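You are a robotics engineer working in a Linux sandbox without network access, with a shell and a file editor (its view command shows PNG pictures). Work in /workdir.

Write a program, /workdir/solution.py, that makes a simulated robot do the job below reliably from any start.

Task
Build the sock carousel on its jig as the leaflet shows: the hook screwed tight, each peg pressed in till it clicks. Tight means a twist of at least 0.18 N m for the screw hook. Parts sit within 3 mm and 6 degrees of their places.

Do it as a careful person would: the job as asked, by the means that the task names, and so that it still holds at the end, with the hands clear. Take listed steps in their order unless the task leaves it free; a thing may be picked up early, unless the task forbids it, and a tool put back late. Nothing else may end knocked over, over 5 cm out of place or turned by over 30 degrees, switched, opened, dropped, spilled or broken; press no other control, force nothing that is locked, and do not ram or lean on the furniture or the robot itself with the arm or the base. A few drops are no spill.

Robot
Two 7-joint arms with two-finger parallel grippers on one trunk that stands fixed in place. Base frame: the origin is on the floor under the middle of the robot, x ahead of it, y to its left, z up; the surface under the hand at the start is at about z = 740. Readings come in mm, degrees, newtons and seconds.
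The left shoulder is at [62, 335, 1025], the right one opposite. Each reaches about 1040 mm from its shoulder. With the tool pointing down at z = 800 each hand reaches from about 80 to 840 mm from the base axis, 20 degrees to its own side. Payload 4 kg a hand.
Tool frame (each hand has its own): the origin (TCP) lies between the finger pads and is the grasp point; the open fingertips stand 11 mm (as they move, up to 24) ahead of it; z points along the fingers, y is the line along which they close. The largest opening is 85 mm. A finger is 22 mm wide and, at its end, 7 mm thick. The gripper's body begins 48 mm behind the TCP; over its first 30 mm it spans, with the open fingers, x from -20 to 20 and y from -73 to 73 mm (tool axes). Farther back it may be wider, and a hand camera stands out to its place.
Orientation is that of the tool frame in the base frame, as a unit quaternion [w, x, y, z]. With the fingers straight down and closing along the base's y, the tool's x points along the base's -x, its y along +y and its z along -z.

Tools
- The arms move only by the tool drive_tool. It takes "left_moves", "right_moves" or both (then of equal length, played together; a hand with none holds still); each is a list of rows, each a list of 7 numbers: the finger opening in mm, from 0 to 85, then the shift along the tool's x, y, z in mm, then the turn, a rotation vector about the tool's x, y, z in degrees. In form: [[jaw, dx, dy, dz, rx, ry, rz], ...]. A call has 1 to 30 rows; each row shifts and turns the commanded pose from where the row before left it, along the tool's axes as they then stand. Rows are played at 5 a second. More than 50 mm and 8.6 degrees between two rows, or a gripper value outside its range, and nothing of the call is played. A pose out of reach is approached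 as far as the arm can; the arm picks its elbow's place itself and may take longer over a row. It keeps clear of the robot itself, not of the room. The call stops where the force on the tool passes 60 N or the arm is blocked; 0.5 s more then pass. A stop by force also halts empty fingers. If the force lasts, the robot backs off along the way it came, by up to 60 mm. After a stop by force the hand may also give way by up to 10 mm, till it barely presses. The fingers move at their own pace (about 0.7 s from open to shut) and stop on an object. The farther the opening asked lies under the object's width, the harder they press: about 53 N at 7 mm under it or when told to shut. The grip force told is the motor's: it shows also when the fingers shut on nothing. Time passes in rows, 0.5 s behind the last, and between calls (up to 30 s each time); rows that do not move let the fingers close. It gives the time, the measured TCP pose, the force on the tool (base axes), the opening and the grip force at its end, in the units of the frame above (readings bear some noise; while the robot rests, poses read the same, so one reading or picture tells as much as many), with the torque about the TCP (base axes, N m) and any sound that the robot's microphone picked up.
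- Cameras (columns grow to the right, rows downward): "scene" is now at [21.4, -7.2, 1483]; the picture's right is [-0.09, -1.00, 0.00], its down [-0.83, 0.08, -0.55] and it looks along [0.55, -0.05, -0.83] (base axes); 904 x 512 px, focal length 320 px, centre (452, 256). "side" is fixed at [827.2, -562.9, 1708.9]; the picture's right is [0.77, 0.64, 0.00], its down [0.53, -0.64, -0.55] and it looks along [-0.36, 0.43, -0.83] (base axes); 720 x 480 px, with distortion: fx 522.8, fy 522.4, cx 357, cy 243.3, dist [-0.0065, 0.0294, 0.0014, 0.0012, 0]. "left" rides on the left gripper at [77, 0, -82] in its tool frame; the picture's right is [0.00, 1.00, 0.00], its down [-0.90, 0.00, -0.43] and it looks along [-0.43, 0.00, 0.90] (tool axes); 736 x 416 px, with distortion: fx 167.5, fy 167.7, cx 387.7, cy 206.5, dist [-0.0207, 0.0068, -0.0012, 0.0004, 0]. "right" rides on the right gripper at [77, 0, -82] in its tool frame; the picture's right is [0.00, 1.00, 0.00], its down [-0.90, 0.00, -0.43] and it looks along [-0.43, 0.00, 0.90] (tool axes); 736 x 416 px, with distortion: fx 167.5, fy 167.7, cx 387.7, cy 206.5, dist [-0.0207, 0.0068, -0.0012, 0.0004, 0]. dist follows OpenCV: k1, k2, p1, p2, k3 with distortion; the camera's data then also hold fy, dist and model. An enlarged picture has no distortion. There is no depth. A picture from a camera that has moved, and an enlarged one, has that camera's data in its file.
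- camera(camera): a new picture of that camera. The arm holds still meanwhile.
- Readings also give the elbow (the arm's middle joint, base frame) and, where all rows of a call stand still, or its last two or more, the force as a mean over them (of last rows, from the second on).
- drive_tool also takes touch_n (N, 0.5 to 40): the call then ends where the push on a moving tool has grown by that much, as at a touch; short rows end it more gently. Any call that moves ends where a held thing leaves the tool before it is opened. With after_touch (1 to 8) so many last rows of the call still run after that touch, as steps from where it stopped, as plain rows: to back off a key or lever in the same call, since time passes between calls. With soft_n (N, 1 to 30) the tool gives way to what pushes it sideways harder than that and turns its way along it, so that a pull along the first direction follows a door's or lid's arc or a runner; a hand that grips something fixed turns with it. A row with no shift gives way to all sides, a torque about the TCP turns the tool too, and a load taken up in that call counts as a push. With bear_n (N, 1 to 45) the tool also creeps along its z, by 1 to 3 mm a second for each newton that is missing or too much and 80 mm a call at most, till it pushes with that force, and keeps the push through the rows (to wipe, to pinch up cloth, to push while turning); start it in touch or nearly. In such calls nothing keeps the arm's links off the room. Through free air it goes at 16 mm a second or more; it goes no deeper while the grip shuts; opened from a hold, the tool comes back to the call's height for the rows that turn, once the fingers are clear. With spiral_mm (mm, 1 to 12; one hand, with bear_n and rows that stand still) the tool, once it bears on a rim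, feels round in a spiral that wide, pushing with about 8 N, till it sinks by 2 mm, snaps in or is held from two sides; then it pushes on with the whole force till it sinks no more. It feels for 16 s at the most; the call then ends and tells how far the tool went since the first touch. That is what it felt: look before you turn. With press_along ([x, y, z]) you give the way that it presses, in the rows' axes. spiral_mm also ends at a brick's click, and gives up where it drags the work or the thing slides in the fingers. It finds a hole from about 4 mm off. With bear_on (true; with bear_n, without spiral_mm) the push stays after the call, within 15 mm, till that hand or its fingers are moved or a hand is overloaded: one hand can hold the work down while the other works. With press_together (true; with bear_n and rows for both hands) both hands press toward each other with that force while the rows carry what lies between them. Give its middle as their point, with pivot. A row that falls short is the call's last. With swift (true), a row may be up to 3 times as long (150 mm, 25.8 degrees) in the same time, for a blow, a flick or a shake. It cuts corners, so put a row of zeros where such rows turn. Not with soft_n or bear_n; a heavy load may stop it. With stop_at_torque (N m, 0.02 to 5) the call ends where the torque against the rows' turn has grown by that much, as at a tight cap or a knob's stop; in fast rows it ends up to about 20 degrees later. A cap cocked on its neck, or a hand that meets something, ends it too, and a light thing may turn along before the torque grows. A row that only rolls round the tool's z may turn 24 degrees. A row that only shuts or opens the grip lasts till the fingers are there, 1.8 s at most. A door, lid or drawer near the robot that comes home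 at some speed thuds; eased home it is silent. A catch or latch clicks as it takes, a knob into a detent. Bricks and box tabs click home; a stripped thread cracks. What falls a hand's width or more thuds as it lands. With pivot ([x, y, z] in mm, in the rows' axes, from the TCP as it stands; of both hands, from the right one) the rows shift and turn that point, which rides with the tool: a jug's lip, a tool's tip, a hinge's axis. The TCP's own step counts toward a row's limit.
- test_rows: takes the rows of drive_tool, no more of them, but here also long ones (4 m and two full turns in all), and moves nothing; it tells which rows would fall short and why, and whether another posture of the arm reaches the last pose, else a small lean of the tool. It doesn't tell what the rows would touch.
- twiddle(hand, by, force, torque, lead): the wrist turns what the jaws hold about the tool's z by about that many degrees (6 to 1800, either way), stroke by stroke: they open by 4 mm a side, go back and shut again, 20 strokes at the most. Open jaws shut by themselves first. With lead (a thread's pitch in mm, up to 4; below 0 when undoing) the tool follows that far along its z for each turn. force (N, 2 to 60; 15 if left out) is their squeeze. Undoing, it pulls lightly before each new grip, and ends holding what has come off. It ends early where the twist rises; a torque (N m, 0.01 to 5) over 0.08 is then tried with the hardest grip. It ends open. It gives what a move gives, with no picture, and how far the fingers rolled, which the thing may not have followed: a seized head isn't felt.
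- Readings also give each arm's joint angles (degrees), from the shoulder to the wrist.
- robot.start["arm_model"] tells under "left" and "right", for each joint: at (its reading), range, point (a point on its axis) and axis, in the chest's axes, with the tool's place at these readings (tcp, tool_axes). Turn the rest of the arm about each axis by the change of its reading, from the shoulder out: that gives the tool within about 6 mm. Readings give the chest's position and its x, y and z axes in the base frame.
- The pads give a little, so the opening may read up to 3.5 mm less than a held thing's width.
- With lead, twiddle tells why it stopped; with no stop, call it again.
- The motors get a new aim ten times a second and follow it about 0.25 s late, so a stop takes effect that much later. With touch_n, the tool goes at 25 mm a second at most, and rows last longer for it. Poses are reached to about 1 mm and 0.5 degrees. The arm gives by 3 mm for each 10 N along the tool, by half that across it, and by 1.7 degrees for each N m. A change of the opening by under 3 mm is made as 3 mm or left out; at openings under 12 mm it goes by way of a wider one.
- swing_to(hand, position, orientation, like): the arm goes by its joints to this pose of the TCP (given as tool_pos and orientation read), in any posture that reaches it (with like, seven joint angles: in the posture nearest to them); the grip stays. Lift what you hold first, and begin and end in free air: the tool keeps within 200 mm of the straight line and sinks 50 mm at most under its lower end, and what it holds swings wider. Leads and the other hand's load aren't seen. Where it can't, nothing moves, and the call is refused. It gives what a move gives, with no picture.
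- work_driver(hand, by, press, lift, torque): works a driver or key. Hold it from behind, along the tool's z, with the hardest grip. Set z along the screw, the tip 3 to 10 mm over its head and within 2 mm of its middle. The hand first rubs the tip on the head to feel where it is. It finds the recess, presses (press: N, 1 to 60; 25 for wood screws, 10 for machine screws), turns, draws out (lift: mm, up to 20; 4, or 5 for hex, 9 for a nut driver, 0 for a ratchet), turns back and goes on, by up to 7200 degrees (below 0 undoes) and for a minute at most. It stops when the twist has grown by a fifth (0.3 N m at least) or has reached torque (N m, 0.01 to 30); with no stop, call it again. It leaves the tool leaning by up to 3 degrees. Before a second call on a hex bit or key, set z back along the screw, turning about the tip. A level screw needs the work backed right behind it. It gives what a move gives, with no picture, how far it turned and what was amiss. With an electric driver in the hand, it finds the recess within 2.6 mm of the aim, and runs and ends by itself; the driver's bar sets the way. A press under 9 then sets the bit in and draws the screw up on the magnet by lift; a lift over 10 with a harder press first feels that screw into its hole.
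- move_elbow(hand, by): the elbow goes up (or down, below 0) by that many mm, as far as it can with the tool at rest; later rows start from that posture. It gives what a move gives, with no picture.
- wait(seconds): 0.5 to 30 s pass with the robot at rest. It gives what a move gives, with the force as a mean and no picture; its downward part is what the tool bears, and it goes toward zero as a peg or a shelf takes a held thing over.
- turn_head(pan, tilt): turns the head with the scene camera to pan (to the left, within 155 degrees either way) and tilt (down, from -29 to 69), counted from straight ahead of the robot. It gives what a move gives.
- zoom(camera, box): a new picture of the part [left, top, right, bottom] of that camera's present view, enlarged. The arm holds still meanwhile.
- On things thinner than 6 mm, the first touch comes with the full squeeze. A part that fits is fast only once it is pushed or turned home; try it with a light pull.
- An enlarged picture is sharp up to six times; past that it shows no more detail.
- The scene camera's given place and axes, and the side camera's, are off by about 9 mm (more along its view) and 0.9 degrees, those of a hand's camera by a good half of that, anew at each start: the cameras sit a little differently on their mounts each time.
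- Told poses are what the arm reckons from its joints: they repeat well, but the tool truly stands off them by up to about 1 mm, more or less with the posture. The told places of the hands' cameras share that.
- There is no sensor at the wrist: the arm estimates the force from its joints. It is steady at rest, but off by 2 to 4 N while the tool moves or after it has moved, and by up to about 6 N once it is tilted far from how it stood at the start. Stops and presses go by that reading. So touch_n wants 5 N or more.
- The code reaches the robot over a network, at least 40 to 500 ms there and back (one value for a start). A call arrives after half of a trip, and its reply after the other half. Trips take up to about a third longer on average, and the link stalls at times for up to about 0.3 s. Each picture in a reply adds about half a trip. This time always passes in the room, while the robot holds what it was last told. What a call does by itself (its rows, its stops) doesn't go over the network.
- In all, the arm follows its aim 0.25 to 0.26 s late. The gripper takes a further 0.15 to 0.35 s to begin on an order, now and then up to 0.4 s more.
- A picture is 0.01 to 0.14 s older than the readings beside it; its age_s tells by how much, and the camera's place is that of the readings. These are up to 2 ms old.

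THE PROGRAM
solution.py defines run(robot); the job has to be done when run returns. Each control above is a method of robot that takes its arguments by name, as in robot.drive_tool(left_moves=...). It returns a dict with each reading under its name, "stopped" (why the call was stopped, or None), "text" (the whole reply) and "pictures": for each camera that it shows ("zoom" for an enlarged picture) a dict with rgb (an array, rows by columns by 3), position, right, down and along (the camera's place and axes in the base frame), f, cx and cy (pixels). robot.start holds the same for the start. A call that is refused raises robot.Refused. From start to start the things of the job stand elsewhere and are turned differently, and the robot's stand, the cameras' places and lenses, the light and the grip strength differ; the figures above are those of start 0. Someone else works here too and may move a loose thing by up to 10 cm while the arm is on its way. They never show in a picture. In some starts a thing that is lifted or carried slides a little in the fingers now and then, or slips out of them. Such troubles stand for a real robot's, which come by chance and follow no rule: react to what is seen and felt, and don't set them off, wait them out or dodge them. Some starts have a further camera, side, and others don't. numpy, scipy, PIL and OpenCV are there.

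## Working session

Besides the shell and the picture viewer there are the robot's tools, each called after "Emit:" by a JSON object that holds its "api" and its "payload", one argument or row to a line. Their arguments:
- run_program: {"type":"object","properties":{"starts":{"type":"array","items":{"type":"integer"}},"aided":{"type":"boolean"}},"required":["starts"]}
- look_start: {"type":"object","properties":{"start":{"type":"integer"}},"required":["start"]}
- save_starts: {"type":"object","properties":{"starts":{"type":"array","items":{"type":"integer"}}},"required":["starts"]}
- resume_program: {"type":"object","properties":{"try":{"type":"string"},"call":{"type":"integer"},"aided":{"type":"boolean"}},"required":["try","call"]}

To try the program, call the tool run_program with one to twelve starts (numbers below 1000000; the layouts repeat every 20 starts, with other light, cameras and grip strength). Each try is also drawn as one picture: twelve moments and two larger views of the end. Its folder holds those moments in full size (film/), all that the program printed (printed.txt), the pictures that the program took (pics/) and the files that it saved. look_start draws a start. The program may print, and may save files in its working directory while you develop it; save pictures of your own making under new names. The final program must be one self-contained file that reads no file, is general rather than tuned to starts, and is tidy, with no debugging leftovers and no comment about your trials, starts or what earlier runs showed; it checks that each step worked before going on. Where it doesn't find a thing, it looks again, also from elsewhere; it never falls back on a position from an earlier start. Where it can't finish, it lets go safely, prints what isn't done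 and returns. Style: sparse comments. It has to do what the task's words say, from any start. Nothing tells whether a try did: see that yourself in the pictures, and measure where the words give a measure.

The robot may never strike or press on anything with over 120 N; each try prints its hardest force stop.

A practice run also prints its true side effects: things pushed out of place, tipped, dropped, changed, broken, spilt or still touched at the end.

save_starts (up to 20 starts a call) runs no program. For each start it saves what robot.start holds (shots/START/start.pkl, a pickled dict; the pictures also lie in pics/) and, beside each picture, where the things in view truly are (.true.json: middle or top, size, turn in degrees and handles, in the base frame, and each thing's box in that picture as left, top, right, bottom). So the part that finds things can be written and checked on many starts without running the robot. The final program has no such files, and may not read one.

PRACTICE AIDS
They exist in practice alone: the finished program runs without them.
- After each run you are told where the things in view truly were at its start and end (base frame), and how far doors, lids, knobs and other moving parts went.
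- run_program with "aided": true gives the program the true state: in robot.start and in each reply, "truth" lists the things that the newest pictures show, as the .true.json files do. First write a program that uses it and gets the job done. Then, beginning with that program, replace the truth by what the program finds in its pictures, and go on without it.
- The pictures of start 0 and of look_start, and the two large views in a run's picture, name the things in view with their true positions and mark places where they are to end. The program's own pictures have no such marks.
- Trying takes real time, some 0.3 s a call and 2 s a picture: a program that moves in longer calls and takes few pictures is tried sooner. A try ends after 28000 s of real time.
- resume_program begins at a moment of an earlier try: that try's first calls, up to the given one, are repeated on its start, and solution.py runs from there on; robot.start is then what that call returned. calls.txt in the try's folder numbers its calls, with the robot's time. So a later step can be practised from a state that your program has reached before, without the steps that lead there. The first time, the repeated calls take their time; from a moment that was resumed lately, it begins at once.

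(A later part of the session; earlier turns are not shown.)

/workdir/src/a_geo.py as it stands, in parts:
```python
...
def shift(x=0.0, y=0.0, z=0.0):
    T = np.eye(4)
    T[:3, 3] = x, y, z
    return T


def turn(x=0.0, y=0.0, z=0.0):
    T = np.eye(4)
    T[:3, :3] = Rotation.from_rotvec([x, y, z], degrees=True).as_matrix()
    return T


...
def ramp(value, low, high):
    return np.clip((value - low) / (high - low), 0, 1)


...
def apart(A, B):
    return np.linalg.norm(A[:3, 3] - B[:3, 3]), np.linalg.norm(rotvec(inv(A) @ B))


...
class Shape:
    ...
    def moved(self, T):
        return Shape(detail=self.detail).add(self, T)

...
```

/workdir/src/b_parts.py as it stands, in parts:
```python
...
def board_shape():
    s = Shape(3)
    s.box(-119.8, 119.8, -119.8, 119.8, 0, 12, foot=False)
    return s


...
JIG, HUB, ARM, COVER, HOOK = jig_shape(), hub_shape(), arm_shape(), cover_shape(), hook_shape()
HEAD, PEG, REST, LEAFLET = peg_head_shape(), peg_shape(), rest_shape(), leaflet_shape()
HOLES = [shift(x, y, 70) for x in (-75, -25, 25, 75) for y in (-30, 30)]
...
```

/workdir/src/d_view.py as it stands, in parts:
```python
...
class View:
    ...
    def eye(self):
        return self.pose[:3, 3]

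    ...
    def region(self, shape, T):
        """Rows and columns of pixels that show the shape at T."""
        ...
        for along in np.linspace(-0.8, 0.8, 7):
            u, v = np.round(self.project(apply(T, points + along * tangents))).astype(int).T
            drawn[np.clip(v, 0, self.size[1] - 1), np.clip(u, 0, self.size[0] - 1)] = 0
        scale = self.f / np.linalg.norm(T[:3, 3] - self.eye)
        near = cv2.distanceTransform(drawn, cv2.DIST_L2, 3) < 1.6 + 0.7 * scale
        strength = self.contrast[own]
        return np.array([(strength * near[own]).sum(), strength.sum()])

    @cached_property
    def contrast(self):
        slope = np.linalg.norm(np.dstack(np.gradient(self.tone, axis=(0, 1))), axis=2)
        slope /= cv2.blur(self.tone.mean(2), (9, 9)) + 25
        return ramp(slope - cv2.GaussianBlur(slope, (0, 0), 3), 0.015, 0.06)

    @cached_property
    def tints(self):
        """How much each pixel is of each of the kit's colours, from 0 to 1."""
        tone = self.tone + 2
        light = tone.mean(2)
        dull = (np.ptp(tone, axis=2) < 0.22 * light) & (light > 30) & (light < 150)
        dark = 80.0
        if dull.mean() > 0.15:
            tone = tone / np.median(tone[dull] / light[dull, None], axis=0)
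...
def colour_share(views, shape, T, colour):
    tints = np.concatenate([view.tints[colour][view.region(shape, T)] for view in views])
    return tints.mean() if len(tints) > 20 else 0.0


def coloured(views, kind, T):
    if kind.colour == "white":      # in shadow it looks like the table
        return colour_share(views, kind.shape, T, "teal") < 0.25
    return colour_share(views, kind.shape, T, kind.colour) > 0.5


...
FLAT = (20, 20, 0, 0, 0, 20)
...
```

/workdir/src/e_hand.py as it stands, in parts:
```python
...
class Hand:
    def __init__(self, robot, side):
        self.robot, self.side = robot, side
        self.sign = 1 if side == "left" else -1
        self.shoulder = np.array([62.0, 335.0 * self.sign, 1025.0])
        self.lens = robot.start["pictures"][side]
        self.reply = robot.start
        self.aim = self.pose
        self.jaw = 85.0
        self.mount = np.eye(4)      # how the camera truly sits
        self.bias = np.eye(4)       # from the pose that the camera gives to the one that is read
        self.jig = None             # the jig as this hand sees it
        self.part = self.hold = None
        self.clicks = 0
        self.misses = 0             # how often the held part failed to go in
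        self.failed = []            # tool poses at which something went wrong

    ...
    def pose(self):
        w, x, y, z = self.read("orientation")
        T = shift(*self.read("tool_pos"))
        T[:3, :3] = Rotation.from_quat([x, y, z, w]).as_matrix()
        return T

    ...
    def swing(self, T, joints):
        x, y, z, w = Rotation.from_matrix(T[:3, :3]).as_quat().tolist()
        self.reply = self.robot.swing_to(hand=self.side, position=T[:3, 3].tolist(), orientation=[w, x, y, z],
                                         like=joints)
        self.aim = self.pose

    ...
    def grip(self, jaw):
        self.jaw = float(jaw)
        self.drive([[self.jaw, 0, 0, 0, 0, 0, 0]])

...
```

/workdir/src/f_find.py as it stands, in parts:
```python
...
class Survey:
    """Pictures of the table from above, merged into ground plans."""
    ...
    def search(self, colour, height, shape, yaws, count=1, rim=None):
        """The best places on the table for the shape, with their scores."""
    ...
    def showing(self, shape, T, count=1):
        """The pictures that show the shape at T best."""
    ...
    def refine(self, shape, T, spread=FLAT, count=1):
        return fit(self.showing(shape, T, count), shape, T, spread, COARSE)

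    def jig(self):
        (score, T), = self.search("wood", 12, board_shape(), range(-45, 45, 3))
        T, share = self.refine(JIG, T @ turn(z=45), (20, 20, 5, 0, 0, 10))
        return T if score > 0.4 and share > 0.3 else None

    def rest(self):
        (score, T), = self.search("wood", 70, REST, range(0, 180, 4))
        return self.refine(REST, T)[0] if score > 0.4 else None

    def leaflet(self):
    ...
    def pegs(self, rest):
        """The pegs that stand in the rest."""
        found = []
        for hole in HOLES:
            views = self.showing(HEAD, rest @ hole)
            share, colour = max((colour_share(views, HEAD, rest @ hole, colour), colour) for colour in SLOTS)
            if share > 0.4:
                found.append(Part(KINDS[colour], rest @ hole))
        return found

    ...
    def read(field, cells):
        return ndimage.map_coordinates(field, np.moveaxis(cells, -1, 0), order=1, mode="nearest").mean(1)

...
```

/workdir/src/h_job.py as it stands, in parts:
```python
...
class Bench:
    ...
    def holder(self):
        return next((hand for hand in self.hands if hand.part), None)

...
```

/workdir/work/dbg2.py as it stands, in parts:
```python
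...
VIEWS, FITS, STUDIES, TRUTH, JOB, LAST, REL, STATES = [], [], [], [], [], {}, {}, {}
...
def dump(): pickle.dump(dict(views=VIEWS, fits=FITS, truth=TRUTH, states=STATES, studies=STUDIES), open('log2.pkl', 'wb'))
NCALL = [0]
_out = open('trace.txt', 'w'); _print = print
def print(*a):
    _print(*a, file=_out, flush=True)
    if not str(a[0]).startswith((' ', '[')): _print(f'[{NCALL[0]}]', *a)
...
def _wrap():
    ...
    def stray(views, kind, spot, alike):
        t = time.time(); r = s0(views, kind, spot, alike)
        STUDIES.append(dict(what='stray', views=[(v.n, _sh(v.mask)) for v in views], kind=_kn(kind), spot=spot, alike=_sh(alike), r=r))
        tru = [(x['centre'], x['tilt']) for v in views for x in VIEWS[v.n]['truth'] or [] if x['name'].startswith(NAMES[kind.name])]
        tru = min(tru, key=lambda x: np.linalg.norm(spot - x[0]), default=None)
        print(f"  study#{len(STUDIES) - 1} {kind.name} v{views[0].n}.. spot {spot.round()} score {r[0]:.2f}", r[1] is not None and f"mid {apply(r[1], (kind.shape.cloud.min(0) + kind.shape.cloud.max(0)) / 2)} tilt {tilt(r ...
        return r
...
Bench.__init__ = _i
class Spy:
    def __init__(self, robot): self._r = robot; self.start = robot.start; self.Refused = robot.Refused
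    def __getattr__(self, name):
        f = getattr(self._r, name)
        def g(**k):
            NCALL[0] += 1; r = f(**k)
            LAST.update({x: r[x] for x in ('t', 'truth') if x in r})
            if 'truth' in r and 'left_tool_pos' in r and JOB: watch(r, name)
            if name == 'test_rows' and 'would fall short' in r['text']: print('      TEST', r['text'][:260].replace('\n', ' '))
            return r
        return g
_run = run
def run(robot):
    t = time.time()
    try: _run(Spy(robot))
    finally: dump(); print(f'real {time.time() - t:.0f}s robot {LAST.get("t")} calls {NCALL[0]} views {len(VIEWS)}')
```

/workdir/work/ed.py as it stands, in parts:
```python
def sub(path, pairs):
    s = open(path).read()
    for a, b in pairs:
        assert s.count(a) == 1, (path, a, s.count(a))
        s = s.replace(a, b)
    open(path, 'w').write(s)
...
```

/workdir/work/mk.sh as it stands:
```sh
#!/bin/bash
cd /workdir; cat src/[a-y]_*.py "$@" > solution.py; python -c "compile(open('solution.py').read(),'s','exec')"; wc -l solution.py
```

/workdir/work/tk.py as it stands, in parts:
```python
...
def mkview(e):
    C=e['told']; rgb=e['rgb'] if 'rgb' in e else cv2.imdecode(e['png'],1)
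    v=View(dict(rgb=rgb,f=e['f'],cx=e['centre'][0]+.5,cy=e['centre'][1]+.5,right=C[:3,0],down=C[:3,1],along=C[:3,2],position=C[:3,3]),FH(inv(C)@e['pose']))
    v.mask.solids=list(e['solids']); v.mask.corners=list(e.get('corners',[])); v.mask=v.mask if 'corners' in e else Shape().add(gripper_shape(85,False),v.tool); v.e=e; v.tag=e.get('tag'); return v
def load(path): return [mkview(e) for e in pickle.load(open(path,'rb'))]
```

View /workdir/work/o.png

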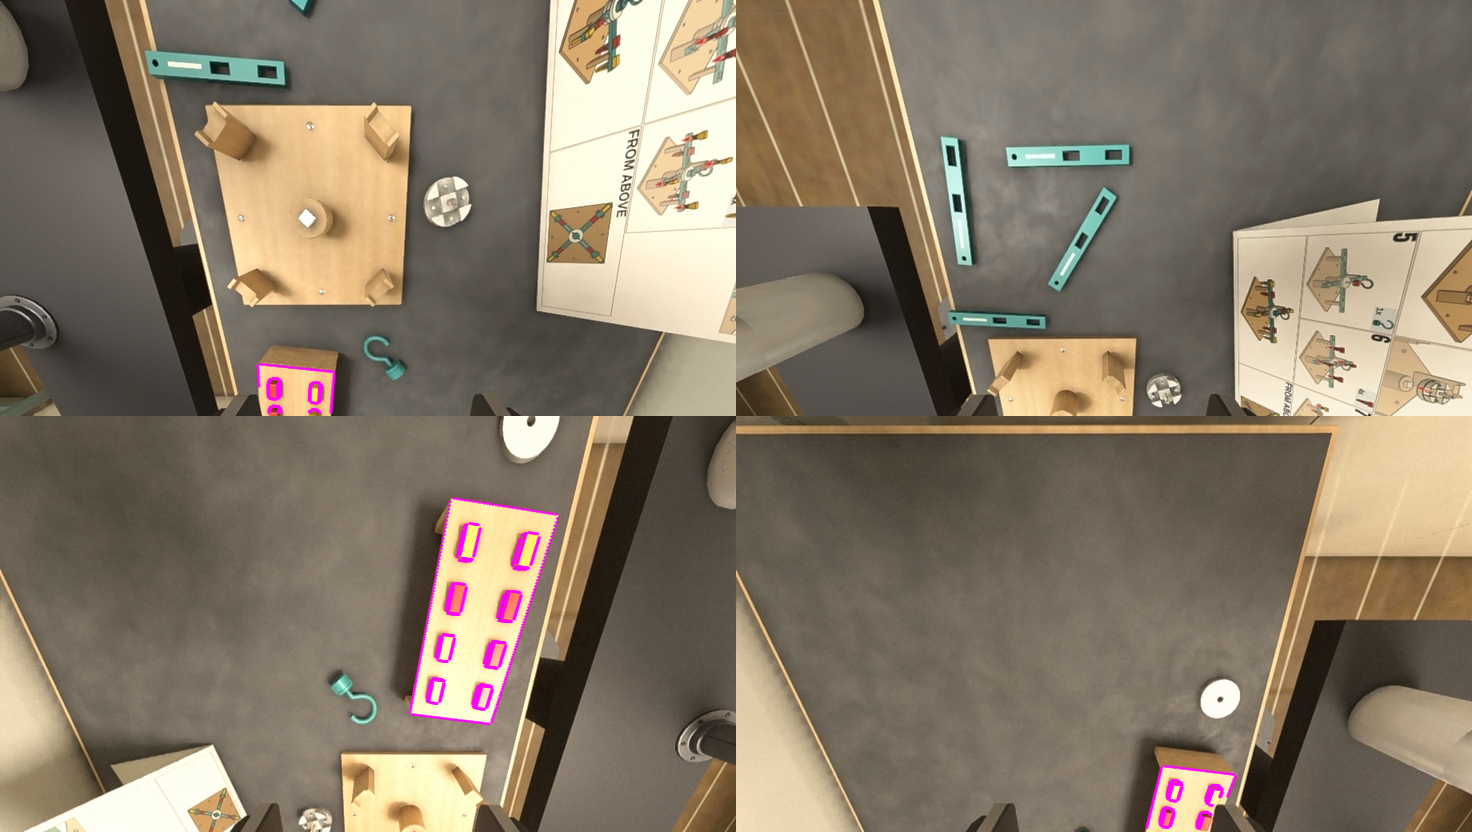

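```bash
cd /workdir && cat work/ed.py; cat > work/p1.py <<'E'
exec(open('/workdir/work/ed.py').read())
sub('src/d_view.py',[('''    @cached_property
    def tints(self):''','''    @cached_property
    def glare(self):
        """How far each pixel is overexposed, so that its colour tells nothing."""
        return ramp(self.tone.max(2), 235, 250) * ramp(self.tone.min(2), 130, 180)

    @cached_property
    def tints(self):'''),
('''    tints = np.concatenate([view.tints[colour][view.region(shape, T)] for view in views])
    return tints.mean() if len(tints) > 20 else 0.0
''','''    pixels = [(view, view.region(shape, T)) for view in views]
    tints = np.concatenate([view.tints[colour][own] for view, own in pixels])
    weights = np.maximum(tints, np.concatenate([1 - 0.8 * view.glare[own] for view, own in pixels]))
    return tints.sum() / weights.sum() if len(tints) > 20 else 0.0
'''),
('''colour_share(views, kind.shape, T, kind.colour) > 0.5''','''colour_share(views, kind.shape, T, kind.colour) > 0.35''')])
sub('src/f_find.py',[('''    def jig(self):
        (score, T), = self.search("wood", 12, board_shape(), range(-45, 45, 3))
        T, share = self.refine(JIG, T @ turn(z=45), (20, 20, 5, 0, 0, 10))
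        return T if score > 0.4 and share > 0.3 else None

    def rest(self):
        (score, T), = self.search("wood", 70, REST, range(0, 180, 4))
        return self.refine(REST, T)[0] if score > 0.4 else None
''','''    def confirmed(self, shape, guesses, spread=FLAT):
        """The pose, of (score, pose) guesses, that colours and edges bear out best, or None."""
        tried = [(score, *self.refine(shape, T, spread)) for score, T in guesses if score > 0.2]
        score, T, share = max(tried, key=lambda entry: entry[0] + entry[2], default=(0, None, 0))
        return T if share > 0.3 and score + share > 0.9 else None

    def jig(self):
        guesses = self.search("wood", 12, board_shape(), range(-45, 45, 3), 3)
        return self.confirmed(JIG, [(score, T @ turn(z=45)) for score, T in guesses], (20, 20, 5, 0, 0, 10))

    def rest(self):
        return self.confirmed(REST, self.search("wood", 70, REST, range(0, 180, 4), 4))
'''),
('''            views = self.showing(HEAD, rest @ hole)
            share, colour = max((colour_share(views, HEAD, rest @ hole, colour), colour) for colour in SLOTS)
            if share > 0.4:''','''            views = self.showing(HEAD, rest @ hole, 2)
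            share, colour = max((colour_share([view], HEAD, rest @ hole, colour), colour)
                                for colour in SLOTS for view in views)
            if share > 0.35:''')])
E
python work/p1.py; cat work/t6.py; ls runs | tail -40
```

```text
def sub(path, pairs):
    s = open(path).read()
    for a, b in pairs:
        assert s.count(a) == 1, (path, a, s.count(a))
        s = s.replace(a, b)
    open(path, 'w').write(s)
def between_(path, start, end, new):
    """replace from `start` (inclusive) up to `end` (exclusive; None = end of file)"""
    s = open(path).read()
    assert s.count(start) == 1, (path, start, s.count(start))
    i = s.index(start); j = len(s) if end is None else s.index(end, i + 1)
    open(path, 'w').write(s[:i] + new + s[j:])
import sys,time; sys.path.insert(0,'work')
from tk import *
class FR:
    def __init__(s,k): s.start=pickle.load(open(f'shots/{k}/start.pkl','rb'))
W={}
_bl=best_lie; SC=[]
_ly=Survey.lying
def overlap(a,b,_o=overlap): return _o(a,b)
for s in map(int,sys.argv[1:]) if len(sys.argv)>1 else range(20):
    vs=load(glob.glob(f'runs/02[01]_start{s}/log.pkl')[0]); job=Builder(FR(s)); t0=time.time()
    S=lambda:[vs[k] for k in (0,1,4,5)]
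    ok=job.find_stands(S()); 
    for h in job.hands: h.jig=job.jig
    job.find_parts(S()); ok2=[k.name for k in job.missing()]; W[s]=(job.jig,job.rest,job.leaflet,[(p.kind.name,p.pose,p.lie and p.kind.lies.index(p.lie)) for p in job.loose])
    out=[]; t1=time.time()
    def fill(seat,parts=None):
        try: plan=job.plan_pick(seat,parts)
        except Mishap: plan=None
        seat.filled=True; seat.done=seat.kind.shape is not PEG
        if plan is None: out.append(f'{seat.kind.name}:NONE'); return
        part,take=plan; job.loose.remove(part); h=take.hand
        g=easiest(job_stances(h,seat,[take.grip]))
        if g is None:
            seat.filled=False; p,c=job.best_pass(h,take.grip,job.seat_stances(job.other(h),seat,seat.kind.grips)); seat.filled=True
            out.append(f'{seat.kind.name[:3]}:{h.side[0]}{take.strain+take.squeeze:.1f}>'+(f'pass{c:.1f}@{p[2][1,3]:.0f},{p[2][2,3]:.0f}' if p else 'RELAY'))
        else: out.append(f'{seat.kind.name[:3]}:{h.side[0]}{take.strain+take.squeeze:.1f}+{g.strain+g.squeeze:.1f}'+(f'^{tilt(take.tool@FLIP):.0f}' if tilt(take.tool@FLIP)>3 else ''))
    def job_stances(h,seat,g):
        seat.filled=False; r=job.seat_stances(h,seat,g); seat.filled=True; return r
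    def press(seats):
        options=[[st for h in job.hands for st in stances(h,[h.jig@seat.place],THUMBS,job.room(h,seat),25)] for seat in seats]
        ch,c=cheapest((sum(s.strain for s in g),lambda g=g:crowding(g),g) for g in product(*options) if len({s.hand for s in g})==len(g))
        if c>.7: out.append(f'P{c:.1f}')
        for x in seats: x.done=True
    job.fill=fill; job.fit_hook=fill; job.press=press
    job.fetch=lambda plan:out.append('MOVE '+plan()[0].kind.name+str(round(plan()[1].strain+plan()[1].squeeze,1))); job.set_down=lambda h:0; job.make_way()
    while not all(x.done for x in job.seats): job.advance()
    print(s,ok,ok2,f'{t1-t0:.0f}s {time.time()-t1:.0f}s',' '.join(out).replace('0.0','0'),flush=True)
if len(sys.argv)==1: pickle.dump(W,open('work/worlds.pkl','wb'))
020_start9
021_start10
021_start11
021_start12
021_start13
021_start14
021_start15
021_start16
021_start17
021_start18
021_start19
022_start0
023_start0
024_start0
025_start0
026_start0
027_start0
028_start0
029_start0
030_start0
031_start1
031_start2
031_start3
031_start4
031_start5
031_start6
031_start7
031_start8
032_start10
032_start11
032_start12
032_start13
032_start15
032_start17
032_start18
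032_start19
032_start4
032_start5
032_start7
032_start9
```

```bash
cd /workdir && nproc && cat > work/t21.py <<'E'
exec(open('/workdir/work/tk.py').read())
from multiprocessing import Pool
def one(run):
    L=pickle.load(open(run+'/log2.pkl','rb'))
    sts=[s for k,s in sorted(L['states'].items()) if s['rest'] is not None]
    if not sts: return run+' none'
    st=sts[0]; out=run[-12:]
    V=[mkview(e) for e in L['views'][:4]]
    for v in V: v.hand.mount=np.eye(4)
    s=Survey(V)
    def show(shape,gs,spread=FLAT): return ' '.join(f'{a:.2f}+{s.refine(shape,T,spread)[1]:.2f}' for a,T in gs)
    out+=' jig '+show(JIG,[(a,T@turn(z=45)) for a,T in s.search("wood", 12, board_shape(), range(-45, 45, 3), 3)],(20,20,5,0,0,10))
    s.known=JIG.moved(st['jig'])
    out+=' | rest '+show(REST,s.search("wood", 70, REST, range(0, 180, 4), 4))
    for v,e in zip(V,L['views']): v.hand.mount=st['hands'][e['side']=='right']['mount']
    R=s.rest(); out+=f' | {apart(R,st["rest"])[0]:.1f} '
    sh=[sorted(max(colour_share([v],HEAD,R@hole,c) for v in s.showing(HEAD,R@hole,2)) for c in SLOTS) for hole in HOLES]
    out+=f'pegs min {min(x[1] for x in sh):.2f} other {max(x[0] for x in sh):.2f} empty {max(colour_share([v],HEAD,R@shift(x,0,70),c) for x in (-50,0,50) for c in SLOTS for v in s.showing(HEAD,R@shift(x,0,70),2)):.2f}'
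    return out
with Pool(4) as p:
    for r in p.imap(one,sorted(g for a in sys.argv[1:] for g in glob.glob(f'runs/{a}*'))): print(r,flush=True)
E
time python work/t21.py 030 031 032
```

```text
2multiprocessing.pool.RemoteTraceback: 
"""
Traceback (most recent call last):
  File "/workdir/work/t21.py", line 4, in one
    L=pickle.load(open(run+'/log2.pkl','rb'))
                  ~~~~^^^^^^^^^^^^^^^^^^^^^^
FileNotFoundError: [Errno 2] No such file or directory: 'runs/030_start0/log2.pkl'
"""

The above exception was the direct cause of the following exception:

Traceback (most recent call last):
  File "/workdir/work/t21.py", line 21, in <module>
    for r in p.imap(one,sorted(g for a in sys.argv[1:] for g in glob.glob(f'runs/{a}*'))): print(r,flush=True)
             ~~~~~~^^^^^^^^^^^^^^^^^^^^^^^^^^^^^^^^^^^^^^^^^^^^^^^^^^^^^^^^^^^^^^^^^^^^^^
FileNotFoundError: [Errno 2] No such file or directory: 'runs/030_start0/log2.pkl'

real	0m0.833s
user	0m0.885s
sys	0m0.148s
```

```bash
cd /workdir && ls runs/031_start1; sed -i "s/Pool(4)/Pool(2)/" work/t21.py; time python work/t21.py 032
```

```text
calls.txt
film
film.png
log2.pkl
pics
printed.txt
solution.py
trace.txt
/032_start10 jig 0.82+0.77 0.44+0.16 0.20+0.11 | rest 0.75+0.62 0.31+0.14 0.25+0.33 0.25+0.59 | 0.0 pegs min 0.88 other 0.00 empty 0.00
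/032_start11 jig 0.84+0.75 0.46+0.12 0.30+0.14 | rest 0.89+0.61 0.35+0.19 0.32+0.73 0.27+0.60 | 0.0 pegs min 0.92 other 0.00 empty 0.00
/032_start12 jig 0.84+0.78 0.30+0.15 0.25+0.08 | rest 0.45+0.82 0.39+0.15 0.36+0.19 0.26+0.30 | 0.0 pegs min 0.58 other 0.00 empty 0.00
/032_start13 jig 0.84+0.74 0.47+0.13 0.28+0.12 | rest 0.85+0.77 0.32+0.58 0.30+0.21 0.27+0.21 | 0.0 pegs min 0.91 other 0.00 empty 0.00
/032_start15 jig 0.89+0.77 0.43+0.09 0.27+0.08 | rest 0.84+0.89 0.30+0.35 0.28+0.37 0.23+0.10 | 0.0 pegs min 0.73 other 0.00 empty 0.00
/032_start17 jig 0.77+0.76 0.47+0.13 0.21+0.18 | rest 0.92+0.50 0.28+0.28 0.27+0.25 0.26+0.24 | 0.0 pegs min 0.94 other 0.00 empty 0.00
/032_start18 jig 0.87+0.80 0.45+0.18 0.27+0.18 | rest 0.83+0.64 0.51+0.26 0.38+0.20 0.27+0.21 | 0.0 pegs min 0.92 other 0.00 empty 0.00
/032_start19 jig 0.90+0.73 0.48+0.10 0.30+0.15 | rest 0.87+0.71 0.32+0.73 0.31+0.30 0.29+0.24 | 0.0 pegs min 0.91 other 0.00 empty 0.00
s/032_start4 jig 0.87+0.73 0.46+0.11 0.27+0.11 | rest 0.88+0.95 0.31+0.47 0.29+0.21 0.28+0.32 | 0.0 pegs min 0.52 other 0.00 empty 0.00
s/032_start5 jig 0.84+0.75 0.46+0.08 0.20+0.06 | rest 0.89+0.99 0.33+0.04 0.29+0.36 0.27+0.33 | 0.0 pegs min 0.89 other 0.00 empty 0.00
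s/032_start7 jig 0.85+0.76 0.46+0.10 0.18+0.08 | rest 0.89+0.84 0.30+0.07 0.27+0.71 0.27+0.29 | 0.2 pegs min 0.83 other 0.00 empty 0.00
s/032_start9 jig 0.91+0.75 0.49+0.16 0.34+0.15 | rest 0.82+0.63 0.41+0.14 0.29+0.40 0.28+0.23 | 0.0 pegs min 0.87 other 0.00 empty 0.00
real	0m16.134s
user	0m28.560s
sys	0m0.697s
```

```bash
cd /workdir && python - <<'E'
import pickle,numpy as np
sig=[round(float(np.sum(pickle.load(open(f'shots/{k}/start.pkl','rb'))['pictures']['left']['position'])),1) for k in range(20)]
print(sig)
s=open('work/dbg2.py').read()
s=s.replace('''            NCALL[0] += 1; r = f(**k)
''','''            NCALL[0] += 1
            if name == 'drive_tool' and JOB: sabotage(k)
            r = f(**k)
''')
s=s.replace('''class Spy:''','''KNOWN = %s
SAB = dict(on=False, left=0, part=None, rows=None)
def sabotage(k):
    """test drops: the fingers are opened on the way"""
    h = JOB[0].holder()
    if not SAB['on'] or not h or f'{h.side}_moves' not in k: return
    rng = SAB['rng']
    if SAB['part'] is not h.part:
        SAB['part'], SAB['rows'] = h.part, None
        if SAB['left'] and rng.random() < SAB_P[h.part.kind.name]: SAB['rows'] = int(rng.integers(*SAB_ROWS)) + 3 * (h.part.kind.shape is PEG)
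    if SAB['rows'] is None: return
    rows = k[f'{h.side}_moves'] = [list(r) for r in k[f'{h.side}_moves']]
    if 'touch_n' in k: SAB['rows'] = None; return
    if SAB['rows'] < len(rows):
        for r in rows[SAB['rows']:]: r[0] = min(85, h.hold.width + 25)
        print(f'SABOTAGE {h.part.kind.name} row {SAB["rows"]}/{len(rows)} from {h.pose[:3, 3]}'); SAB['rows'] = None; SAB['left'] -= 1
        h.jaw = rows[-1][0]; SAB['fell'] = h
    else: SAB['rows'] -= len(rows)
_ch = Hand.check_hold
def _check(self):
    if SAB.get('fell') is self:
        SAB['fell'] = None; self.grip(0)
    _ch(self)
Hand.check_hold = _check
SAB_P = {'hub': .3, 'arm': .08, 'cover': .3, 'hook': .4, 'red peg': .15, 'yellow peg': .15}; SAB_ROWS = (0, 6)
class Spy:''' % sig)
s=s.replace('''    t = time.time()
    try: _run(Spy(robot))''','''    t = time.time()
    sig = round(float(np.sum(robot.start['pictures']['left']['position'])), 1)
    if SABOTAGE and sig not in KNOWN: SAB.update(on=True, left=3, rng=np.random.default_rng(int(sig * 10)))
    try: _run(Spy(robot))''')
s=s.replace("NCALL = [0]\n","NCALL = [0]; SABOTAGE = True\n")
open('work/dbg2.py','w').write(s)
E
work/mk.sh work/dbg2.py; python work/undef.py
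```

```text
[1692.5, 1672.7, 1613.5, 1613.6, 1659.7, 1679.1, 1718.5, 1693.1, 1664.7, 1680.0, 1660.8, 1686.6, 1713.0, 1671.3, 1698.2, 1660.8, 1642.6, 1395.3, 1478.7, 1563.4]
2159 solution.py
unused local back in add
unused local side in edges
unused local r in edges
unused local step in gripper_cloud
unused local x in overhead
unused local y in overhead
unused local now in open_seats
unused local last in open_seats
unused local grips in takes
unused local ends in plan_pick
unused local start in twist
unused local si0 in _wrap
unused globals {'os'}
unused methods []
long lines [2016, 2022, 2030, 2037, 2052, 2053, 2055, 2059, 2066, 2072, 2075, 2076, 2081, 2086, 2091, 2093, 2101, 2105, 2106, 2115, 2124, 2130, 2150]
```

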